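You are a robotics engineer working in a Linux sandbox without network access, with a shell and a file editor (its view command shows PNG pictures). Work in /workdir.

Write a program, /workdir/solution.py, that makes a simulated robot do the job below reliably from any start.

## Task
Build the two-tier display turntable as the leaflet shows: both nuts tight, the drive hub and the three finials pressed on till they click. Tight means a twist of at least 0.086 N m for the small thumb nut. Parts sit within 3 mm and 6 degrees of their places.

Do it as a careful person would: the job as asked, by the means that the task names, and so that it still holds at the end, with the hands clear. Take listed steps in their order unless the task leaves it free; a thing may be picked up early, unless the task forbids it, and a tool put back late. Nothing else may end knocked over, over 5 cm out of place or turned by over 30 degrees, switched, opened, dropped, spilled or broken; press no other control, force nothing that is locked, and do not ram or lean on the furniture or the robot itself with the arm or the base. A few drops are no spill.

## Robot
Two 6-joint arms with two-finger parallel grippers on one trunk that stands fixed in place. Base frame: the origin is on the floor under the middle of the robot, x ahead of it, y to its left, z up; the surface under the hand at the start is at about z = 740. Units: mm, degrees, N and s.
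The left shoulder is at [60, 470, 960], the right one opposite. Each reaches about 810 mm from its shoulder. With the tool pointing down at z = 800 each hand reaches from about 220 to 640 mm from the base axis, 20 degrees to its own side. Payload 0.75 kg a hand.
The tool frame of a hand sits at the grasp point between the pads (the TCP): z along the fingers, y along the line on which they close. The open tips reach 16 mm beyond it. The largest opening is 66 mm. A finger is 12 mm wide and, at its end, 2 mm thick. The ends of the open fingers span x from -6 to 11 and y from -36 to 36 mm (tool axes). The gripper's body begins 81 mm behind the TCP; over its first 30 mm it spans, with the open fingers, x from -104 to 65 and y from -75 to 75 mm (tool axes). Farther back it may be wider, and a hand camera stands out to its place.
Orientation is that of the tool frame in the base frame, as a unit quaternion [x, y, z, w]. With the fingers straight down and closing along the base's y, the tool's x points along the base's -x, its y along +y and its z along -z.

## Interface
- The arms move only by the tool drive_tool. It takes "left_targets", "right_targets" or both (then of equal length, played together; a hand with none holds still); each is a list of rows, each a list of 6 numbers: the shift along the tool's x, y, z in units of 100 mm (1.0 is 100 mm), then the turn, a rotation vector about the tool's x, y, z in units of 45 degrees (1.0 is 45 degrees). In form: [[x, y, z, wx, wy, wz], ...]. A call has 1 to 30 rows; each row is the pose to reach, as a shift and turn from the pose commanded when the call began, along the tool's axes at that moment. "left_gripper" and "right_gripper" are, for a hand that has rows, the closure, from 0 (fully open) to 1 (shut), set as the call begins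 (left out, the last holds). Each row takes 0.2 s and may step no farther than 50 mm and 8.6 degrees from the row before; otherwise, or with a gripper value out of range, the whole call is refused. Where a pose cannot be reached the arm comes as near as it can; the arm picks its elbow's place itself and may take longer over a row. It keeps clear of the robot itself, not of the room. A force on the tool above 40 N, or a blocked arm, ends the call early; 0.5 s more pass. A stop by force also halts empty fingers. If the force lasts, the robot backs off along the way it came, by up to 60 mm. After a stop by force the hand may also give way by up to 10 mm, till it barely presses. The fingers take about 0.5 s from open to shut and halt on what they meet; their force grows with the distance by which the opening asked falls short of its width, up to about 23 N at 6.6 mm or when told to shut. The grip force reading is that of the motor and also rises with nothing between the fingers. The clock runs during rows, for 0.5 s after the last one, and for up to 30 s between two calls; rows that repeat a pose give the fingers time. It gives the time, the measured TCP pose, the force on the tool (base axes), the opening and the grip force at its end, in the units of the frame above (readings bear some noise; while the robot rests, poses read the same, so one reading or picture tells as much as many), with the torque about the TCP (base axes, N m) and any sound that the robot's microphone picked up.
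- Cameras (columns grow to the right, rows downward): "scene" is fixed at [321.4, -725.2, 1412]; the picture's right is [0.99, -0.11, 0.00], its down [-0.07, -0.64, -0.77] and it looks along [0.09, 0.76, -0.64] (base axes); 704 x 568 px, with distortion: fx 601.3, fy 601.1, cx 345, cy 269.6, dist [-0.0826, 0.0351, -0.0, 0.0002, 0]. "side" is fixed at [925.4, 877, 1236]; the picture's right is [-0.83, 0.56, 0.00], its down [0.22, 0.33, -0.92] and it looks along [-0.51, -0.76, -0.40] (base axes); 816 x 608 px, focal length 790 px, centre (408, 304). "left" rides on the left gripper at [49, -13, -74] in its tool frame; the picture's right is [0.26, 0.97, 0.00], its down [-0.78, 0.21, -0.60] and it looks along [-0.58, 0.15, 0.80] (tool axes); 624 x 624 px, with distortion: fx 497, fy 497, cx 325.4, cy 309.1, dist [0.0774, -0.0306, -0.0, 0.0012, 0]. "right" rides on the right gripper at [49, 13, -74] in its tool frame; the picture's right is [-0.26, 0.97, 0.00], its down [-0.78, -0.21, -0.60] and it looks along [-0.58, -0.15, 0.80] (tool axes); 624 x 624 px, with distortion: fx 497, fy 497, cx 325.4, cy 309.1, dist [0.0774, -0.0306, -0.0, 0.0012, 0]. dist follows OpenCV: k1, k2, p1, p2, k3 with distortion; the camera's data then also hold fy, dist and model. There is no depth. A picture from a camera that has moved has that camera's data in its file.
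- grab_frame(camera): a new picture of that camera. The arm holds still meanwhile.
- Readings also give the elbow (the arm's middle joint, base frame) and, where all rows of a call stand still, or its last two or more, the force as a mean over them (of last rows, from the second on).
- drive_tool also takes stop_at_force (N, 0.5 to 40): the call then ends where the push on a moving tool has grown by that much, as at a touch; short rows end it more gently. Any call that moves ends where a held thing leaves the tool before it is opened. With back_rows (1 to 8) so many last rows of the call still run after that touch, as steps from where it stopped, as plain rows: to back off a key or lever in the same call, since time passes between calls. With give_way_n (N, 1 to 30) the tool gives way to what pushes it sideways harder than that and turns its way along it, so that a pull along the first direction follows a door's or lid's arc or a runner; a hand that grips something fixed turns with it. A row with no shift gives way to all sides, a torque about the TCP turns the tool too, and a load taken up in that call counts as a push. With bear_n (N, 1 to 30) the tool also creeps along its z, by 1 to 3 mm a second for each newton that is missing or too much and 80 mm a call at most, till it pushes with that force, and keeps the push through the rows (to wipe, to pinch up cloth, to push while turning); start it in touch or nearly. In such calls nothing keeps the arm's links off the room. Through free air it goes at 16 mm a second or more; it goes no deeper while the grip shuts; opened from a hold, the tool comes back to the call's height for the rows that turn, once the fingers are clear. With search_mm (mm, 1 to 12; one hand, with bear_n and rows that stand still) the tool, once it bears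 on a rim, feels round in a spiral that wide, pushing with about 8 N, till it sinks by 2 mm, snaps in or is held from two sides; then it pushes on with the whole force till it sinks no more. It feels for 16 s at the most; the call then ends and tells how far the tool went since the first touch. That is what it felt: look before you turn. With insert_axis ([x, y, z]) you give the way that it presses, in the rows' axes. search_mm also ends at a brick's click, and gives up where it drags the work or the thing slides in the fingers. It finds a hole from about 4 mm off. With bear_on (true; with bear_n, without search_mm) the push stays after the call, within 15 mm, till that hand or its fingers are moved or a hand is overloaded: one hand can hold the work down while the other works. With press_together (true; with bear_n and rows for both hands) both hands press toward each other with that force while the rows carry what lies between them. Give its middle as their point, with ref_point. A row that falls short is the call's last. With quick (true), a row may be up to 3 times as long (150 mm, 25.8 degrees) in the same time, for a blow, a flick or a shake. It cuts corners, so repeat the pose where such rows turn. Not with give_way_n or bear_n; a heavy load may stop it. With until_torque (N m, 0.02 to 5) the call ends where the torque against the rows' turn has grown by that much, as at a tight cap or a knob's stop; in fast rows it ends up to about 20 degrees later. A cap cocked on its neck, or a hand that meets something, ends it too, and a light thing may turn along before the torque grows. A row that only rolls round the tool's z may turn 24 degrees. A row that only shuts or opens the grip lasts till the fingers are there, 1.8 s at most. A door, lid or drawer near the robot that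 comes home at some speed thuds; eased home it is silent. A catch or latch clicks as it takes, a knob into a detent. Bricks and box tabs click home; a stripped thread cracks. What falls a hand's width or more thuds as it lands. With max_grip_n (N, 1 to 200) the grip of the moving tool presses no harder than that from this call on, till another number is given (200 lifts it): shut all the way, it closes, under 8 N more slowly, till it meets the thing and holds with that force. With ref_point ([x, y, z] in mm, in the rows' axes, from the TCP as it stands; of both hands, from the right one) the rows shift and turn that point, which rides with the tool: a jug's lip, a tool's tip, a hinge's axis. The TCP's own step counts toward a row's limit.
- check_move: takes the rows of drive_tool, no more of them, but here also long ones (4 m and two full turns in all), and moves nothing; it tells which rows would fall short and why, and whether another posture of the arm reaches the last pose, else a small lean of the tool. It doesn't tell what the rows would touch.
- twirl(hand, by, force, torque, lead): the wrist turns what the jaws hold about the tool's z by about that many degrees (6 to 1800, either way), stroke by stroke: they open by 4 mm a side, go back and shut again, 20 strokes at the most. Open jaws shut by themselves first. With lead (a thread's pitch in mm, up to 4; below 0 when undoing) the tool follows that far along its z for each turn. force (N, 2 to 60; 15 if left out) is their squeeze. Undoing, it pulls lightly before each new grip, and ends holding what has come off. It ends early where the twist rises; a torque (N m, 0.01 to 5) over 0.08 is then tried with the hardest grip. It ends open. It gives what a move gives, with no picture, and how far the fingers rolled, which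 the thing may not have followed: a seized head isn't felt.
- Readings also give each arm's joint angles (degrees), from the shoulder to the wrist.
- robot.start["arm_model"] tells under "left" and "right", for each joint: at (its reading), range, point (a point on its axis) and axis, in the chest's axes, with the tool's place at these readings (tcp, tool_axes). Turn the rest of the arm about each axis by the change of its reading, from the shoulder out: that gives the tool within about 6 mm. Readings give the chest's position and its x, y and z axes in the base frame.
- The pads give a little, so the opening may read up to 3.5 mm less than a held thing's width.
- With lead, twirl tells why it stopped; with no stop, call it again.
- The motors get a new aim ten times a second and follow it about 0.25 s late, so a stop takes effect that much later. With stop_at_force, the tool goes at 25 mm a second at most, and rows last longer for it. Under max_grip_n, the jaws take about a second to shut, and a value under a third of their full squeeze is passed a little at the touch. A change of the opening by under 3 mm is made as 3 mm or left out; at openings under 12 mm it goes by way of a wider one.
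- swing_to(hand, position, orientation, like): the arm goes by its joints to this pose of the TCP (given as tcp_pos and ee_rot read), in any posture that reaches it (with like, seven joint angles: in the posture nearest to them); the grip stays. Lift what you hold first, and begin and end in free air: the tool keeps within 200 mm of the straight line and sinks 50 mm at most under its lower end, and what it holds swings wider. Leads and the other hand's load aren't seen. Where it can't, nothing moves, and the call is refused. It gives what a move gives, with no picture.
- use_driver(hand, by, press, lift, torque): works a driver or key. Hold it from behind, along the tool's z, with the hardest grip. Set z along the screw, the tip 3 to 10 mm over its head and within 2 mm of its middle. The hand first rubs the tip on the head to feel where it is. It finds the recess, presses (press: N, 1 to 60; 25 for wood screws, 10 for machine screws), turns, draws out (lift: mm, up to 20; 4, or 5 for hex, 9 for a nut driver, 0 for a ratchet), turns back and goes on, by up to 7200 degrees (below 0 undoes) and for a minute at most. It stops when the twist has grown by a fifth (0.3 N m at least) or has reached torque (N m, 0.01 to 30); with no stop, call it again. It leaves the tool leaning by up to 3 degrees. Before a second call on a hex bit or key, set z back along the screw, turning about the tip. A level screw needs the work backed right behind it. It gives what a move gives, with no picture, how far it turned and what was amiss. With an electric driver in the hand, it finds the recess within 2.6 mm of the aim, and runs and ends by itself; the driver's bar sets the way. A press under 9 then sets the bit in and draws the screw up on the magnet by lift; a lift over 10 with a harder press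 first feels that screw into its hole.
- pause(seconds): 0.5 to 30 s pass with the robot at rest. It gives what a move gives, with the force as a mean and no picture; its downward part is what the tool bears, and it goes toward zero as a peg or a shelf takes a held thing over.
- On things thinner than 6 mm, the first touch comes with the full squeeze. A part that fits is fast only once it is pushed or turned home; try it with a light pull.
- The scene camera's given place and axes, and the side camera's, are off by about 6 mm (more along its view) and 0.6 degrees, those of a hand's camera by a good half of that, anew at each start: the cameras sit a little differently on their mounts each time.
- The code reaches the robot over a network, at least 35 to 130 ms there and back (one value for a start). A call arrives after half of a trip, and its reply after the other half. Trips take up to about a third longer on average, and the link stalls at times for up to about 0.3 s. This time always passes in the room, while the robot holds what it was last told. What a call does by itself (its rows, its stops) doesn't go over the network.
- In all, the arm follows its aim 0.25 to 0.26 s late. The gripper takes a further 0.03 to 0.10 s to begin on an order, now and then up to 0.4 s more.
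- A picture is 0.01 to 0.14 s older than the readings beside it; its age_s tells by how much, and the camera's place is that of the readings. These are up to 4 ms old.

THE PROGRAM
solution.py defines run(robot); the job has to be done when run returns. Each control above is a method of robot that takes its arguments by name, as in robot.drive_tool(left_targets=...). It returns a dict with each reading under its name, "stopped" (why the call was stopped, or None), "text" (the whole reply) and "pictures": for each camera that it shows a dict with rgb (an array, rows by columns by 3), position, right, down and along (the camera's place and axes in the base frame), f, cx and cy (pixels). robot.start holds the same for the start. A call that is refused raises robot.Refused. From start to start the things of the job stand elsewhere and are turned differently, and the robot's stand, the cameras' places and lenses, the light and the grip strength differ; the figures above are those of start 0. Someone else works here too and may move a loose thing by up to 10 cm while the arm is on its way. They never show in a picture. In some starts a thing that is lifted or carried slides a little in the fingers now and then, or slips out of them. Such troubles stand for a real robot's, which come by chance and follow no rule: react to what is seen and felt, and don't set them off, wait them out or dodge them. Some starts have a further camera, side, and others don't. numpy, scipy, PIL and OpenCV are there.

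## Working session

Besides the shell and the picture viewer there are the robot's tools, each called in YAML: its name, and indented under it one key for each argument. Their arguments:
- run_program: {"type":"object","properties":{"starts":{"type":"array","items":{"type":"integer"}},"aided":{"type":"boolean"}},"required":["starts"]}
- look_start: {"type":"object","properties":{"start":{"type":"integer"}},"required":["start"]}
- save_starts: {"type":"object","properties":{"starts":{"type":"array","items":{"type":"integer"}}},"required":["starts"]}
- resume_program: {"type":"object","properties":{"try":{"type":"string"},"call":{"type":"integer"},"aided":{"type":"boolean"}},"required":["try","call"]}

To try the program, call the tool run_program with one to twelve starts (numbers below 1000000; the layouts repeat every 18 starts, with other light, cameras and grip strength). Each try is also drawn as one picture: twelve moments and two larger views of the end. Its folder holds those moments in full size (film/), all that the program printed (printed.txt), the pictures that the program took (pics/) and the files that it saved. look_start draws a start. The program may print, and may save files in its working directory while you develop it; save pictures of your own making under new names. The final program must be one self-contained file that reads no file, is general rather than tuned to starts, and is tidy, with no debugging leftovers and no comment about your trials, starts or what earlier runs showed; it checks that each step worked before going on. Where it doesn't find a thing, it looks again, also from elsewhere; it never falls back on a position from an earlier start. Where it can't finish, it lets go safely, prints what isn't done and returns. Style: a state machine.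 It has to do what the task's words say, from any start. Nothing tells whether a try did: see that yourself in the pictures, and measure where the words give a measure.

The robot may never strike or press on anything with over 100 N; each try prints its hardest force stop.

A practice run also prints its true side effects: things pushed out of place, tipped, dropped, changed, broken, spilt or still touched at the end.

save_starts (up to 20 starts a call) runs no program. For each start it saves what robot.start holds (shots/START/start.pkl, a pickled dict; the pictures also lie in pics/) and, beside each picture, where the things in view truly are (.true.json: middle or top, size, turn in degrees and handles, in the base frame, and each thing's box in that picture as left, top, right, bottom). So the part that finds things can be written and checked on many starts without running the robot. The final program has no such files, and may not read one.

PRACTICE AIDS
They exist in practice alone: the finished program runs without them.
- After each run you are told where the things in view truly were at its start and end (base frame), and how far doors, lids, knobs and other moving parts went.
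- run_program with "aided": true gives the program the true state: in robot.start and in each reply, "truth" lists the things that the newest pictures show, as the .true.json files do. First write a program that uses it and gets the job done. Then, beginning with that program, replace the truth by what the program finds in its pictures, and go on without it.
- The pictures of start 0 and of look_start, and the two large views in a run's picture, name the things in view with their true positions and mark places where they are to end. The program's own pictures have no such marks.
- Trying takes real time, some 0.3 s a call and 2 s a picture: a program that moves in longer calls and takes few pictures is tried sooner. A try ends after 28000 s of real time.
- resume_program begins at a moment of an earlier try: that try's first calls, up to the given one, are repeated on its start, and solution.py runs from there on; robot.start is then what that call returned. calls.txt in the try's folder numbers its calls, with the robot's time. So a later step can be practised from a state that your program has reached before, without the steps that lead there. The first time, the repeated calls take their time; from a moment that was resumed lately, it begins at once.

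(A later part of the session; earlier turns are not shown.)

```bash
cd /workdir && cat src/a_geom.py src/d_parts.py
```

```text
from copy import copy
from functools import lru_cache

import cv2
import numpy as np
from scipy.optimize import least_squares, linear_sum_assignment
from scipy.spatial import ConvexHull, KDTree
from scipy.spatial.transform import Rotation
from devlog import log, keep, trace, checkpoint, show  # dev

# ---------------------------------------------------------------------------
# Poses are 4 x 4 matrices. Lengths are in mm, angles in degrees.
# ---------------------------------------------------------------------------

UP = np.array([0.0, 0.0, 1.0])


def unit(v):
    v = np.asarray(v, float)
    return v / np.maximum(np.linalg.norm(v, axis=-1, keepdims=True), 1e-12)


def norm(v):
    return float(np.linalg.norm(v))


def wrap(angle, period=360.0):
    return (angle + period / 2) % period - period / 2


def heading(v):
    return float(np.degrees(np.arctan2(v[1], v[0])))


def angle_between(a, b):
    return float(np.degrees(np.arccos(np.clip(unit(a) @ unit(b), -1, 1))))


def shift(x=0.0, y=0.0, z=0.0):
    pose = np.eye(4)
    pose[:3, 3] = x, y, z
    return pose


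def turn(vector):
    """The pose that turns by a rotation vector."""
    pose = np.eye(4)
    pose[:3, :3] = cv2.Rodrigues(np.radians(np.array(vector, float)))[0]
    return pose


def axis_turn(i, angle):
    c, s = np.cos(np.radians(angle)), np.sin(np.radians(angle))
    j, k = (i + 1) % 3, (i + 2) % 3
    pose = np.zeros(np.shape(angle) + (4, 4))
    pose[..., j, j], pose[..., j, k], pose[..., k, j], pose[..., k, k] = c, -s, s, c
    pose[..., i, i] = pose[..., 3, 3] = 1
    return pose


def rx(angle):
    return axis_turn(0, angle)


def ry(angle):
    return axis_turn(1, angle)


def rz(angle):
    return axis_turn(2, angle)


def inv(pose):
    return np.linalg.inv(pose)


def apply(pose, points):
    return np.asarray(points, float) @ pose[:3, :3].T + pose[:3, 3]


def to_pose(twist):
    pose = turn(twist[3:6])
    pose[:3, 3] = twist[:3]
    return pose


def to_twist(pose):
    return np.concatenate([pose[..., :3, 3], Rotation.from_matrix(pose[..., :3, :3]).as_rotvec(degrees=True)], -1)


def placed(pose, position):
    """The same orientation at another position."""
    out = pose.copy()
    out[:3, 3] = position
    return out


def blend(a, b, s):
    return a @ to_pose(s * to_twist(inv(a) @ b))


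def swing(a, b):
    """The least turn that takes direction a to direction b."""
    axis = np.cross(unit(a), unit(b))
    if norm(axis) < 1e-9:
        axis = np.cross(unit(a), [0.6, 0.8, 0.01])
    return turn(unit(axis) * angle_between(a, b))
from c_view import *  # dev

# ---------------------------------------------------------------------------
# The kit: the shape of each part, how it can lie, and how it can be held
# ---------------------------------------------------------------------------

TABLE_TOP = 740.0
PLATE = 11.5
MOTOR_AT, STUD_SPAN, STUD_TOP = -14.05, 28.85, 30.15
SOCKET_RADIUS, PILLAR_RADIUS = 68.1, 52.1
TOOL_DOWN = np.diag([-1.0, 1.0, -1.0, 1.0])
TIP = np.array([2.6, 0.0, 16.0])


def polar(r, angle):
    return r * np.cos(np.radians(angle)), r * np.sin(np.radians(angle))


def base_shape():
    s, outline = Shape(2.5), []
    for k in range(4):
        corner = rz(90 * k) @ shift(82.7, 82.7)
        s.circle(12.3, 0, corner, 0, 90)
        s.line(*apply(rz(90 * k), [(95, -82.7, 0), (95, 82.7, 0)]))
        outline += [apply(corner, (*polar(12.3, a), 0))[:2] for a in (0, 30, 60, 90)]
    s.prism(outline, -PLATE, 0, edges=False)
    wall = [(0, 0), (0, 6.73), (4, 7.93), (4, 0), (1.2, 7.93)]
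    for k in range(4):
        for i, (a, b) in enumerate([(12.4, 9.4), (9.4, 12.4)] * 2):
            at = rz(45 + 90 * k) @ shift(SOCKET_RADIUS) @ rz(90 * i)
            s.solid(apply(at, [(a + x, side * (b + x), z) for x, z in wall for side in (-1, 1)]), 'grey')
            for x, z in wall[:4]:
                s.line(*apply(at, [(a + x, -b - x, z), (a + x, b + x, z)]))
            s.line(*apply(at, [(a + 4, b + 4, 0), (a + 4, b + 4, 7.93)]))
    at, angles = shift(0, MOTOR_AT), np.linspace(-52.7, 232.7, 13)
    for a, b in zip(angles, angles[1:]):
        s.prism([polar(25.85, a), polar(30.9, a), polar(30.9, b), polar(25.85, b)], 0, 7.7, 'grey', at, False)
    for z in (0, 7.7):
        for r in (25.3, 30.9):
            s.circle(r, z, at, angles[0], angles[-1])
        for a in angles[[0, -1]]:
            s.line(*apply(at, [(*polar(25.3, a), z), (*polar(30.9, a), z)]))
    for side in (-1, 1):
        s.lathe([(3.4, 0), (3.4, 18.64)], None, at @ shift(side * STUD_SPAN), [1])
        s.lathe([(2.03, 18.64), (2.03, 28.4), (1.0, STUD_TOP)], None, at @ shift(side * STUD_SPAN), [2])
    return s


def fence_shape():
    s = Shape()
    s.box(-108, 108, -108, 108, -PLATE, 0)
    return s


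def motor_shape():
    s = Shape(2)
    s.lathe([(24.67, 0), (24.67, 18.74)], 'green')
    s.lathe([(19.7, 18.74), (19.7, 18.94)], rims=[1])
    ear = [(21, -8.7), (32.45, -5), (33.6, -2.5), (33.6, 2.5), (32.45, 5), (21, 8.7)]
    for at in (rz(0), rz(180)):
        s.circle(2.24, 19, at @ shift(STUD_SPAN))
        s.prism(ear, 18.2, 19, None, at, False)
        for a, b in zip(ear, ear[1:]):
            s.line(*apply(at, [(*a, 19), (*b, 19)]))
    s.lathe([(4.56, 18.74), (4.56, 23.3)], None, shift(0, -MOTOR_AT))
    s.lathe([(3.03, 23.3), (3.03, 34.1), (2.3, 34.9)], None, shift(0, -MOTOR_AT), [1])
    s.box(-13.57, 13.57, -29.7, -21.5, 0.3, 18.4)
    s.box(-11.8, 11.8, -40.15, -29.7, 3.4, 17.7)
    for side in (-1, 1):
        s.box(side * 3.2, side * 8, -47.1, -40.15, 10.1, 10.9)
    return s


def nut_shape():
    s = Shape(1.0)
    s.lathe([(7.55, 0), (7.55, 11.8)], 'brass')
    for z in (0, 11.8):
        s.circle(2.33, z)
    return s


def hub_shape():
    s = Shape(1.2)
    s.lathe([(14.04, 0), (14.04, 9.35)], 'red')
    s.lathe([(5, 9.35), (5, 13.6), (4, 14.64)], 'red', rims=[0, 2])
    s.circle(3.2, 0)
    for k in range(3):
        rib = [(-3, 9.35), (3, 9.35), (3, 11.3), (0.86, 14.63), (-0.86, 14.63), (-3, 11.3)]
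        s.prism(rib, 3, 13.8, 'red', rz(120 * k + 90) @ rx(90))
    return s


def fork_shape(block, slot, top, colour):
    """Two slotted walls that take a roller's axle, which lies along x."""
    s = Shape(1.5)
    if block:
        s.box(-12, 12, -9, 9, 0, block, colour)
    for x in (-12, 6):
        s.box(x, x + 6, -9, 9, block, slot, colour)
        for side in (-1, 1):
            prong = np.array([(2.8, slot), (9, slot), (9, top), (4.8, top), (2.8, top - 2)]) * [side, 1]
            s.prism(prong, x, x + 6, colour, rz(90) @ rx(90))
    return s


def roller_shape(s, at=np.eye(4)):
    s.lathe([(10.9, -5), (12, -3.9), (12, 3.9), (10.9, 5)], 'orange', at, [0, 3])
    s.lathe([(8.85, -5.1), (8.85, 5.1)], None, at)
    s.lathe([(2.5, -11.6), (2.5, 11.6)], None, at)
    return s


def platter_shape():
    s = Shape(2.5)
    s.lathe([(90, 0), (90, 6)], 'grey')
    s.lathe([(15, 6), (15, 25.2)], 'grey')
    s.lathe([(16, -7), (16, 0)], 'grey', rims=[0])
    for k in range(3):
        at = rz(120 * k) @ shift(PILLAR_RADIUS)
        s.lathe([(8.94, 6), (8.94, 19.5)], 'grey', at, [1])
        s.circle(5, 19.5, at)
    return s


def pillar_shape(s):
    s.lathe([(4.5, 0), (4.5, 13.4)], rims=[0])
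    s.lathe([(8, 13.4), (8, 63.2)], rims=[0])
    s.lathe([(8, 63.2), (8, 63.4)], 'grey', rims=[1])
    s.lathe([(3.95, 63.4), (3.95, 74.4), (2.5, 77.7)], 'grey', rims=[0, 2])
    return s


def holder_shape():
    s = Shape(1.5)
    s.lathe([(12.4, 0), (12.4, 13)])
    return s


def cradle_shape():
    return fork_shape(0, 10.85, 18.4, None)


def tier_shape():
    s = Shape(2.5)
    s.lathe([(66, 0), (66, 4.9)], 'grey')
    s.lathe([(16, 4.9), (16, 19.7)], 'grey')
    for k in range(3):
        s.circle(4.35, 4.9, rz(120 * k) @ shift(PILLAR_RADIUS))
    return s


def finial_shape():
    s = Shape(1.0)
    s.lathe([(8.96, 0), (8.96, 10)], 'brass', rims=[0])
    s.ball(8.96, 10, 'brass')
    s.circle(4, 0)
    return s


def finger_solids(width):
    blade = [(8.38, 0.0, 15.76), (-1.37, -0.14, 15.41), (8.19, 1.56, 16.32), (-1.37, 1.5, 15.61),
             (14.46, 15.62, -15.27), (-21.68, 5.58, -40.1), (-22, 22, -40), (21, 5, -40), (19, 26, -40)]
    root = [(x, y, z) for x, z in ((20, -36), (27.5, -43), (29, -52), (20, -66), (-22, -66), (-24, -40))
            for y in (4, 28)]
    return [(np.array(solid) + [0, width / 2, 0]) * [1, side, 1] for side in (-1, 1) for solid in (blade, root)]


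@lru_cache(maxsize=None)
def finger_shape(width):
    s = Shape()
    for k, solid in enumerate(finger_solids(width)):
        s.solid(solid, 'black')
        for a, b in ((0, 1), (1, 5), (2, 4)) if k % 2 == 0 else ():
            s.line(solid[a], solid[b])
    return s.close()


@lru_cache(maxsize=None)
def hand_points(width):
    """Points on the finger tips, on the rest of the fingers, and on the gripper's body and cameras."""
    rings = []
    for s in (0, 0.05, 0.11, 0.18, 0.26, 0.36, 0.48, 0.62, 0.8, 1.0, 1.25):
        blade = finger_solids(width)[2]
        ring = blade[[0, 2, 3, 1]] * (1 - s) + blade[[7, 8, 6, 5]] * s
        ring[1, 1] += 4 * min(s, max(1 - s, 0))
        ring = np.concatenate([np.linspace(ring[i - 1], ring[i], 2 + int(4 * s), False) for i in range(4)])
        rings.append(np.r_[ring, ring * [1, -1, 1]])
    body = [(x, y, z) for x in (-30, -10, 10, 30) for y in np.arange(-75, 76, 15) for z in (-81, -111)]
    body += [(x, y, z) for x in (-104, -88, -72, -55) for y in (-25, -8, 8, 25) for z in (-81, -130)]
    body += [(x, y, z) for x, z in ((44, -72), (55, -70), (66, -81), (66, -105)) for y in (-21, -7, 7, 21)]
    return np.concatenate(rings[:5]), np.concatenate(rings[5:]), np.array(body, float)


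class Grasp:
    """The tool's pose in a part's frame, and the part's width between the fingers."""

    def __init__(self, centre, closing, pitch, depth, width, cost=0.0):
        self.pose = shift(*centre) @ rz(closing) @ ry(pitch) @ TOOL_DOWN @ shift(*(depth * UP - TIP))
        self.width, self.cost = width, cost

    def clears(self, shape):
        tips, fingers, body = (apply(self.pose, points) for points in hand_points(round(self.width + 2)))
        return shape.clearance(np.r_[tips, fingers]).min() > 0.3 and shape.clearance(body).min() > 6


def grasps(centre, closings, depths, width, steepest=180):
    pitches = [p for p in (*range(-45, 46, 5), *range(60, 301, 15)) if abs(wrap(p)) <= steepest]
    return [Grasp(centre, closing, pitch, depth, width, cost)
            for closing in closings for pitch in pitches for cost, depth in enumerate(depths)]


class Kind:
    """One kind of part. period is the turn about z that leaves it the same (0: any); flip is another such turn."""

    def __init__(self, name, shape, colour, period, rests=(), holds=(), flip=None, count=1, mass=0.02):
        self.name, self.shape, self.colour, self.period = name, shape.close(), colour, period
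        self.count, self.mass, self.skin = count, mass, np.r_[shape.corners, shape.edges[::3, :3]]
        self.grasps = [grasp for grasp in holds if grasp.clears(shape)]
        self.rests = [shift(z=-apply(r, shape.corners)[:, 2].min()) @ r for r in (np.eye(4), *rests)]
        self.flips = [np.eye(4)] + ([] if flip is None else [flip])
        self.symmetries = np.array([f @ rz(a) for f in self.flips for a in np.arange(0, 360, period or 15)])

    def nearest(self, pose, other):
        """Of the poses that look the same as pose, the one that is turned least from other."""
        options = []
        for flip in self.flips:
            m = (inv(pose @ flip) @ other)[:2, :2]
            angle = heading((m[0, 0] + m[1, 1], m[1, 0] - m[0, 1]))
            options.append(pose @ flip @ rz(angle - wrap(angle, self.period) if self.period else angle))
        return max(options, key=lambda option: (option[:3, :3] * other[:3, :3]).sum())

    def miss(self, pose, goal):
        """How far a pose is from a goal, in mm and in degrees."""
        pose, centre = self.nearest(pose, goal), self.shape.centre
        return norm(apply(pose, centre) - apply(goal, centre)), norm(to_twist(inv(goal) @ pose)[3:])


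BASE = Kind('base', base_shape(), None, 360)
FENCE = Kind('fence', fence_shape(), None, 90)
CRADLE = Kind('cradle', cradle_shape(), None, 180)
HOLDER = Kind('holder', holder_shape(), None, 0)
MOTOR = Kind('motor', motor_shape(), 'green', 360, [rx(-162), ry(80), ry(-80), rx(-90)],
             grasps((0, 0, 14), (52, -52, 128, -128), (4, 2), 49.3), mass=0.09)
NUT = Kind('nut', nut_shape(), 'brass', 0, [ry(90)], grasps((0, 0, 5.9), [0], (2.5, 1), 15.1),
           flip=shift(z=11.8) @ rx(180), count=2)
HUB = Kind('hub', hub_shape(), 'red', 120, [rx(180), ry(90)],
           grasps((0, 0, 5), range(0, 120, 15), (2.5, 1), 28.1))
BRACKET = Kind('bracket', fork_shape(15.8, 27.4, 35, 'blue'), 'blue', 180, [rx(90), ry(90), rx(180)],
               grasps((0, 0, 18), [90], (5, 2), 24) + grasps((0, 0, 14), [0], (3, 0), 18), count=4)
ROLLER = Kind('roller', roller_shape(Shape()), 'orange', 0, [ry(90), ry(38.5)], grasps((0, 0, 0), [0], (5, 3), 24),
              flip=rx(180), count=4)
PLATTER = Kind('platter', platter_shape(), 'grey', 120, [],
               grasps((0, 0, 14), range(0, 120, 15), (5, 2), 30, 45), mass=0.2)
PILLAR = Kind('pillar', pillar_shape(Shape()), 'grey', 0, [ry(90)], grasps((0, 0, 50), [0], (5,), 16), count=3)
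TIER = Kind('tier', tier_shape(), 'grey', 120, [], grasps((0, 0, 11), range(0, 120, 15), (3.5, 1), 32, 45), mass=0.09)
FINIAL = Kind('finial', finial_shape(), 'brass', 0, [ry(90)], grasps((0, 0, 6), [0], (3, 1), 17.9), count=3)
ROLLER.rests, PILLAR.rests = ROLLER.rests[1:], PILLAR.rests[1:]
IN_CRADLE = shift(z=13.35) @ ry(90)
CRADLED = Kind('cradled', roller_shape(cradle_shape(), IN_CRADLE), 'orange', 180)
STANDING = Kind('standing', pillar_shape(holder_shape()), 'grey', 0)
SEATS = {ROLLER: (CRADLE, IN_CRADLE), PILLAR: (HOLDER, np.eye(4))}
SEATED = {CRADLED: ROLLER, STANDING: PILLAR}

# The leaflet's steps: a kind of part, the kind that it goes on, its places there, and how high above them it enters.
STEPS = [(MOTOR, BASE, [shift(0, MOTOR_AT, 0.5)], 11.5),
         (NUT, BASE, [shift(side * STUD_SPAN, MOTOR_AT, 19.5) for side in (-1, 1)], 10.7),
         (HUB, MOTOR, [shift(0, -MOTOR_AT, 23.5)], 11.4),
         (BRACKET, BASE, [rz(45 + 90 * k) @ shift(SOCKET_RADIUS) for k in range(4)], 8.0),
         (ROLLER, BRACKET, [shift(z=29.9) @ ry(90)], 7.6),
         (PLATTER, HUB, [shift(z=17.9)], 5.0),
         (PILLAR, PLATTER, [rz(120 * k) @ shift(PILLAR_RADIUS, 0, 6) for k in range(3)], 13.5),
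         (TIER, PLATTER, [shift(z=69.4)], 14.3),
         (FINIAL, TIER, [rz(120 * k) @ shift(PILLAR_RADIUS, 0, 4.9) for k in range(3)], 9.4)]
```

```bash
cd /workdir && cat src/f_arm.py src/m_job.py
```

```text
from e_chain import *  # dev

# ---------------------------------------------------------------------------
# Driving one arm. Each joint trails its aim by a sag and by a slack from friction.
# ---------------------------------------------------------------------------

FULL_OPENING = 66.0
JOINT_STIFFNESS = np.array([43.0, 265.0, 227.0, 10.0, 37.0, 10.0])
DEAD_BAND = np.array([0.02, 0.03, 0.04, 0.04, 0.04, 0.1])
LEARNING = np.array([0.6, 0.4, 0.35, 0.35, 0.35, 0.3])


class Stopped(Exception):
    """The robot ended a move early."""


class Arm(Chain):
    """An arm with its calibration. Poses are true ones, joint angles are as the robot reads them."""

    def __init__(self, robot, side):
        super().__init__(side)
        self.robot, self.side = robot, side
        along, right = unit([-0.577, -0.1525 * self.sign, 0.8025]), unit([-0.1525 * self.sign, 0.577, 0])
        self.listed_mount = shift(48.7, 13 * self.sign, -73.3)
        self.listed_mount[:3, :3] = np.c_[right, np.cross(along, right), along]
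        self.finger_mount = self.mount = self.listed_mount
        self.offsets, self.drift, self.footing = np.zeros(6), np.zeros(3), np.eye(4)
        self.bias, self.way = np.zeros((2, 6)), np.zeros(6)
        self.payload, self.heard, self.balance = 0.0, '', np.ones(3)
        self.note(robot.start)
        self.aim = self.q

    @property
    def pose(self):
        return self.tool(self.q)

    def excess(self, q):
        """How far the true joint angles lie from the read ones: fixed offsets, and a drift of the tool."""
        q = np.clip(q, JOINT_LOW - 3, JOINT_HIGH + 3)
        return self.offsets + 100 * (self.inverse(shift(*self.drift / 100) @ self.forward(q)) - q)

    def tool(self, q):
        return self.footing @ self.forward(q + self.excess(q))

    def joints(self, poses):
        q = true = self.inverse(inv(self.footing) @ poses)
        for _ in range(8 if true.ndim == 1 else 3):
            q = true - self.excess(q)
        return q

    def room(self, poses):
        """How many degrees the joints stay inside their limits at these poses."""
        q = self.joints(poses)
        return np.minimum(q - JOINT_LOW, JOINT_HIGH - q).min(-1)

    def note(self, reply):
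        """Takes the readings from a reply, merging the rounded joint angles with the rounded pose."""
        q = np.delete(np.array(reply[self.side + '_joint angles'], float), 2)
        model = self.forward(q)
        rotation = Rotation.from_quat(reply[self.side + '_ee_rot']) * Rotation.from_matrix(model[:3, :3].T)
        miss = np.r_[reply[self.side + '_tcp_pos'] - model[:3, 3], rotation.as_rotvec(degrees=True), np.zeros(6)]
        weights = 1 / np.repeat([0.15, 0.08, 0.05, 0.05], 3)
        rows = np.r_[self.jacobian(q), np.eye(6)] * weights[:, None]
        self.q = q + np.linalg.lstsq(rows, miss * weights, rcond=None)[0]
        self.width = float(reply[self.side + '_grip_width'])
        self.reply = reply
        self.heard += ' '.join(line for line in reply['text'].lower().splitlines() if 'sound' in line)

    def view(self, picture):
        view = View(picture)
        view.q = self.inverse(view.given @ inv(self.listed_mount))
        view.arm, view.width = self, self.width
        return self.register(view)

    def register(self, view):
        """Places one of this arm's views by the present calibration."""
        view.tool = self.tool(view.q)
        view.pose = view.tool @ self.mount
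        view.blockers = [(finger_shape(round(view.width)), view.tool)]
        view.balance, view.maps = np.float32(self.balance), {}
        return view

    def look(self):
        picture = self.robot.grab_frame(camera=self.side)['pictures'][self.side]
        view = self.view(picture)
        keep(view, picture)  # dev
        return view

    def lag(self, q, way):
        """By how much the joints stand beyond their aims after moving that way (0: midway in their slack)."""
        weight = self.load(q)[1]
        sag = np.array([0, 0.21 * weight, 0.25, 0, 0.15, 0]) + self.deflection(q, self.payload * 9.81)
        slack = np.array([0.16, 0.5 + 0.087 * abs(weight), 0.3, 0.15, 0.3, 0.17])
        return sag + self.bias.mean(0) - way * (slack + (self.bias[0] - self.bias[1]) / 2)

    def deflection(self, q, force, point=TIP):
        """How far the joints give under a downward force at a point of the tool."""
        jacobian = self.jacobian(q)
        lever = self.forward(q)[:3, :3] @ point
        sink = -(jacobian[2] + np.radians(np.cross(jacobian[3:].T, lever))[:, 2])
        return np.degrees(np.degrees(sink) * force / 1000 / JOINT_STIFFNESS)

    def take(self, reply, aim):
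        self.note(reply)
        self.aim = aim
        trace(self)  # dev
        if reply['stopped']:
            self.aim = self.q
            raise Stopped(reply['stopped'])

    def send(self, aims, opening=None, **options):
        """Drives through joint aims, one a row. The tool strays from them by a millimetre or two."""
        rows = []
        for aim in aims:
            last = rows[-1] if rows else self.aim
            step = to_twist(inv(self.forward(last)) @ self.forward(aim))
            count = int(max(norm(step[:3]) / 47, norm(step[3:]) / 8.2)) + 1
            rows += list(np.linspace(last, aim, count + 1)[1:])
        if opening is not None:
            options[self.side + '_gripper'] = float(np.clip(1 - opening / FULL_OPENING, 0, 1))
        for first in range(0, len(rows), 30):
            origin, part = inv(self.forward(self.aim)), rows[first:first + 30]
            targets = [(to_twist(origin @ self.forward(aim)) / np.repeat([100, 45], 3)).tolist() for aim in part]
            self.take(self.robot.drive_tool(**{self.side + '_targets': targets}, **options), part[-1])

    def set_aim(self, aim):
        """Gives the joints a nearby aim, which they then have exactly."""
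        pose = self.forward(aim)
        try:
            self.take(self.robot.swing_to(hand=self.side, position=pose[:3, 3].tolist(),
                                          orientation=Rotation.from_matrix(pose[:3, :3]).as_quat().tolist(),
                                          like=np.insert(aim, 2, 0).tolist()), aim)
        except self.robot.Refused:
            self.send([aim])

    def reach(self, pose):
        return np.clip(self.joints(pose), JOINT_LOW - 1, JOINT_HIGH + 1)

    def step(self, pose, free=True):
        """A short and exact move. In free air it also shows how the joints lag."""
        q = self.reach(pose)
        way = np.sign(q - self.q) * (np.abs(q - self.q) > DEAD_BAND)
        if way[1] * self.way[1] < 0:
            self.set_aim(self.q - self.lag(self.q, 0.7 * way))
        self.set_aim(q - self.lag(q, np.where(way != 0, way, 0.5 * self.way)))
        self.way = np.where(way != 0, way, self.way)
        if free:
            miss = np.clip(self.q - q, -0.6, 0.6) * (way != 0)
            self.bias += LEARNING * miss * np.where([way < 0, way > 0], 1, 0.3)

    def follow(self, path, opening=None, push=0.0, rest=1):
        """Drives through joint angles, one a row, taking up the slack and adding a downward push."""
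        aims, last = [], self.q
        for k, q in enumerate(path):
            way = np.sign(q - last) * (np.abs(q - last) > DEAD_BAND / np.sqrt(len(path)))
            aims.append(q - self.lag(q, way) + self.deflection(q, push * (k + 1) / len(path)))
            self.way, last = np.where(way != 0, way, self.way), q
        self.send(aims + aims[-1:] * rest, opening)

    def sweep(self, corners, opening=None, speed=1.0):
        """Goes through joint angles at an even pace, starting and ending gently."""
        corners = np.array([self.q, *corners])
        dense = np.concatenate([np.linspace(a, b, 8, False) for a, b in zip(corners, corners[1:])] + [corners[-1:]])
        poses = [self.forward(q) for q in dense]
        steps = [to_twist(inv(a) @ b) for a, b in zip(poses, poses[1:])]
        gone = np.cumsum([0] + [max(norm(s[:3]) / 42, norm(s[3:]) / 7.5, 1e-6) for s in steps])
        k = np.arange(int(gone[-1] / speed) + 3)
        pace = np.cumsum(np.minimum(1, np.minimum(0.5 * (k + 1), 0.12 * 2.5**k[::-1].clip(0, 9))))
        marks = pace / pace[-1] * gone[-1]
        self.follow(np.array([np.interp(marks, gone, column) for column in dense.T]).T, opening, rest=2)

    def shift_by(self, offset):
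        """Moves the tool in a straight line, with care over the first stretch."""
        start = self.pose
        for share in (0.3, 1.0):
            self.step(shift(*(share * offset)) @ start, share == 1)

    def error(self, target, point, along):
        """How far a point of the tool has yet to go along a line, and by how much it is beside it."""
        offset = apply(target, point) - apply(self.pose, point)
        return float(offset @ along), norm(offset - along * (offset @ along))

    def approach(self, target, point, along, stops, tolerance):
        """Steps along the line to a target, halting so far from it; tells whether a point of the tool ends on it."""
        for ahead in stops:
            self.step(shift(*(-ahead * along)) @ target)
            log('   step', round(ahead, 1), np.round(self.error(target, point, along), 2))  # dev
        for _ in range(4):
            ahead, beside = self.error(target, point, along)
            if beside < tolerance:
                return True
            self.step(shift(*(-max(ahead, stops[-1]) * along)) @ target)
            log('   again', np.round(self.error(target, point, along), 2))  # dev
        return self.error(target, point, along)[1] < 2 * tolerance

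    def lower(self, target, push):
        """Moves down to a pose that may be blocked, and ends with a push."""
        drop = self.pose[2, 3] - target[2, 3]
        heights = np.linspace(max(drop - 0.5, 0), 0, int(max(drop, 0) / 3) + 2)
        self.follow([self.reach(shift(z=height) @ target) for height in heights], push=push)

    def jaws(self, opening):
        self.send([self.aim] * 4, opening)

    def relax(self):
        """Takes the push off without moving."""
        self.set_aim(self.q - self.lag(self.q, 0))
from l_work import *  # dev

# ---------------------------------------------------------------------------
# The job, as a state machine
# ---------------------------------------------------------------------------

PRESSED = (HUB, FINIAL)


class Job(Workplace):
    """Each state is a method that returns the next state, or None at the end."""

    def __init__(self, robot):
        super().__init__(robot)
        self.views, self.move = [], None

    def survey(self):
        """Looks over the table, and finds where each camera sits from the fingers."""
        for arm in self.arms:
            self.park(arm)
        for arm in self.arms:
            views = list(self.sweep_table(arm))
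            mounts = sorted((fit_fingers(arm, view) for view in views), key=lambda found: -found[1])
            change = np.median([to_twist(mount @ inv(arm.listed_mount)) for mount, _ in mounts[:5]], axis=0)
            arm.mount = arm.finger_mount = to_pose(change) @ arm.listed_mount
            self.views += [arm.register(view) for view in views]
        return self.calibrate

    def calibrate(self):
        """Finds the errors of the arms from views of the base and the upper tier."""
        sightings = []
        for kind in (BASE, TIER):
            view, fit = find_large(self.views, kind)
            sightings.append((view, Thing(kind, fit.pose), fit))
        base, tier = landmarks = [thing for _, thing, _ in sightings]
        for arm in self.arms[::-1]:
            self.views += self.circle_landmarks(arm, landmarks)
        for reach in (90, 12):
            sightings = sight_landmarks(self.views, landmarks, reach)
            for arm in self.arms:
                arm.balance = mat_balance([sighting for sighting in sightings if sighting[0].arm is arm])
            adjust(self.arms, landmarks, sightings)
            for view in self.views:
                view.arm.register(view)
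        base.slot = Slot(BASE, None, base.pose, 0)
        self.scene.things, self.scene.floor = [base, Thing(FENCE, base.pose), tier], base.pose[2, 3] - PLATE
        return self.take_stock

    def take_stock(self):
        self.scene.scan(self.views)
        for view in self.views:
            self.scene.chart(view)
        self.views = []
        return self.choose

    def choose(self):
        """Takes up the first step of the leaflet that is not done."""
        checkpoint(self)  # dev
        for kind, *_ in STEPS:
            if kind in self.skip: continue  # dev
            slots = self.scene.open_slots(kind)
            if slots:
                loose = self.scene.loose(kind)
                self.move = plan(self.scene, self.arms, loose, slots) if loose else None
                return self.approach if self.move else None
        return None
    skip = ()  # dev

    def approach(self):
        """Hovers over the part and looks whether it still lies as planned."""
        move, arm, thing = self.move, self.move.arm, self.move.thing
        opening = widest_opening(self.scene.heights(thing), move.tool, move.grasp.width)
        self.travel(arm, move.tool @ shift(z=-HOVER), opening)
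        expected = thing.pose
        if not self.scene.relocate(arm.look(), thing):
            return None
        distance, angle = thing.kind.miss(thing.pose, expected)
        if distance > 5 or angle > 8:
            return self.choose
        move.tool = thing.kind.nearest(thing.pose, expected) @ inv(expected) @ move.tool
        return self.grip

    def grip(self):
        move, arm, thing = self.move, self.move.arm, self.move.thing
        along = move.tool[:3, 2]
        tips = apply(move.tool, TIP) @ along
        above = tips - (apply(thing.pose, thing.kind.shape.corners) @ along).min()
        arm.approach(move.tool, TIP, along, (HOVER - 10, min(above + 5, 24)), 1.3)
        arm.step(shift(*(-3 * along)) @ move.tool, False)
        arm.step(move.tool, False)
        log('grip at', np.round(arm.error(move.tool, TIP, along), 2))  # dev
        arm.jaws(0)
        log('gripped', arm.width, move.grasp.width)  # dev
        move.held = inv(arm.pose) @ thing.pose
        arm.payload = thing.kind.mass
        arm.shift_by(30 * UP)
        log('lifted', arm.width, (arm.pose @ move.held - thing.pose)[:3, 3])  # dev
        return self.carry

    def carry(self):
        move, arm, thing = self.move, self.move.arm, self.move.thing
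        goal = best_goal(arm, move, self.scene.heights(thing))
        self.travel(arm, shift(z=move.slot.entry + 14) @ goal @ inv(move.held), carried=move)
        move.goal = goal
        return self.aim

    def aim(self):
        move, arm, thing = self.move, self.move.arm, self.move.thing
        view = arm.look()
        fit = fit_held(view, thing.kind, view.tool @ move.held)
        log('held', round(fit.score, 2), to_twist(inv(view.tool) @ thing.kind.nearest(fit.pose, view.tool @ move.held) @ inv(move.held)))  # dev
        move.held = inv(view.tool) @ thing.kind.nearest(fit.pose, view.tool @ move.held)
        thing.pose = view.tool @ move.held
        self.scene.anchor(view, move.slot, thing)
        move.goal = thing.kind.nearest(move.slot.pose, move.goal)
        return self.insert

    def insert(self):
        move, arm, thing = self.move, self.move.arm, self.move.thing
        target, point = move.goal @ inv(move.held), move.held[:3, 3]
        arm.approach(target, point, -UP, move.slot.entry + np.array([9, 5, 2]), 0.9)
        arm.step(shift(z=max(move.slot.entry - 4, 0)) @ target, False)
        log('entered', np.round(arm.error(target, point, -UP), 2), move.slot.entry - 4)  # dev
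        arm.lower(target, 2)
        log('inserted', np.round(arm.error(target, point, -UP), 2))  # dev
        show(arm.look(), [(thing.kind.shape, arm.pose @ move.held), move.slot.parent.body] if move.slot.parent else [], 'in')  # dev
        return self.release

    def release(self):
        move, arm, thing = self.move, self.move.arm, self.move.thing
        thing.pose = arm.pose @ move.held
        arm.payload = 0.0
        arm.relax()
        arm.jaws(widest_opening(self.scene.heights(thing), arm.pose, move.grasp.width))
        arm.shift_by(-arm.pose[:3, 2] * HOVER)
        return self.check

    def check(self):
        move, arm, thing = self.move, self.move.arm, self.move.thing
        view = arm.look()
        self.scene.anchor(view, move.slot, thing)
        self.scene.relocate(view, thing)
        log('check', thing.kind.miss(thing.pose, move.slot.pose), to_twist(inv(move.slot.pose) @ thing.kind.nearest(thing.pose, move.slot.pose)))  # dev
        thing.slot = move.slot if move.slot.final else None
        return self.choose


def run(robot):
    state = Job(robot).survey
    while state:
        state = state()
```

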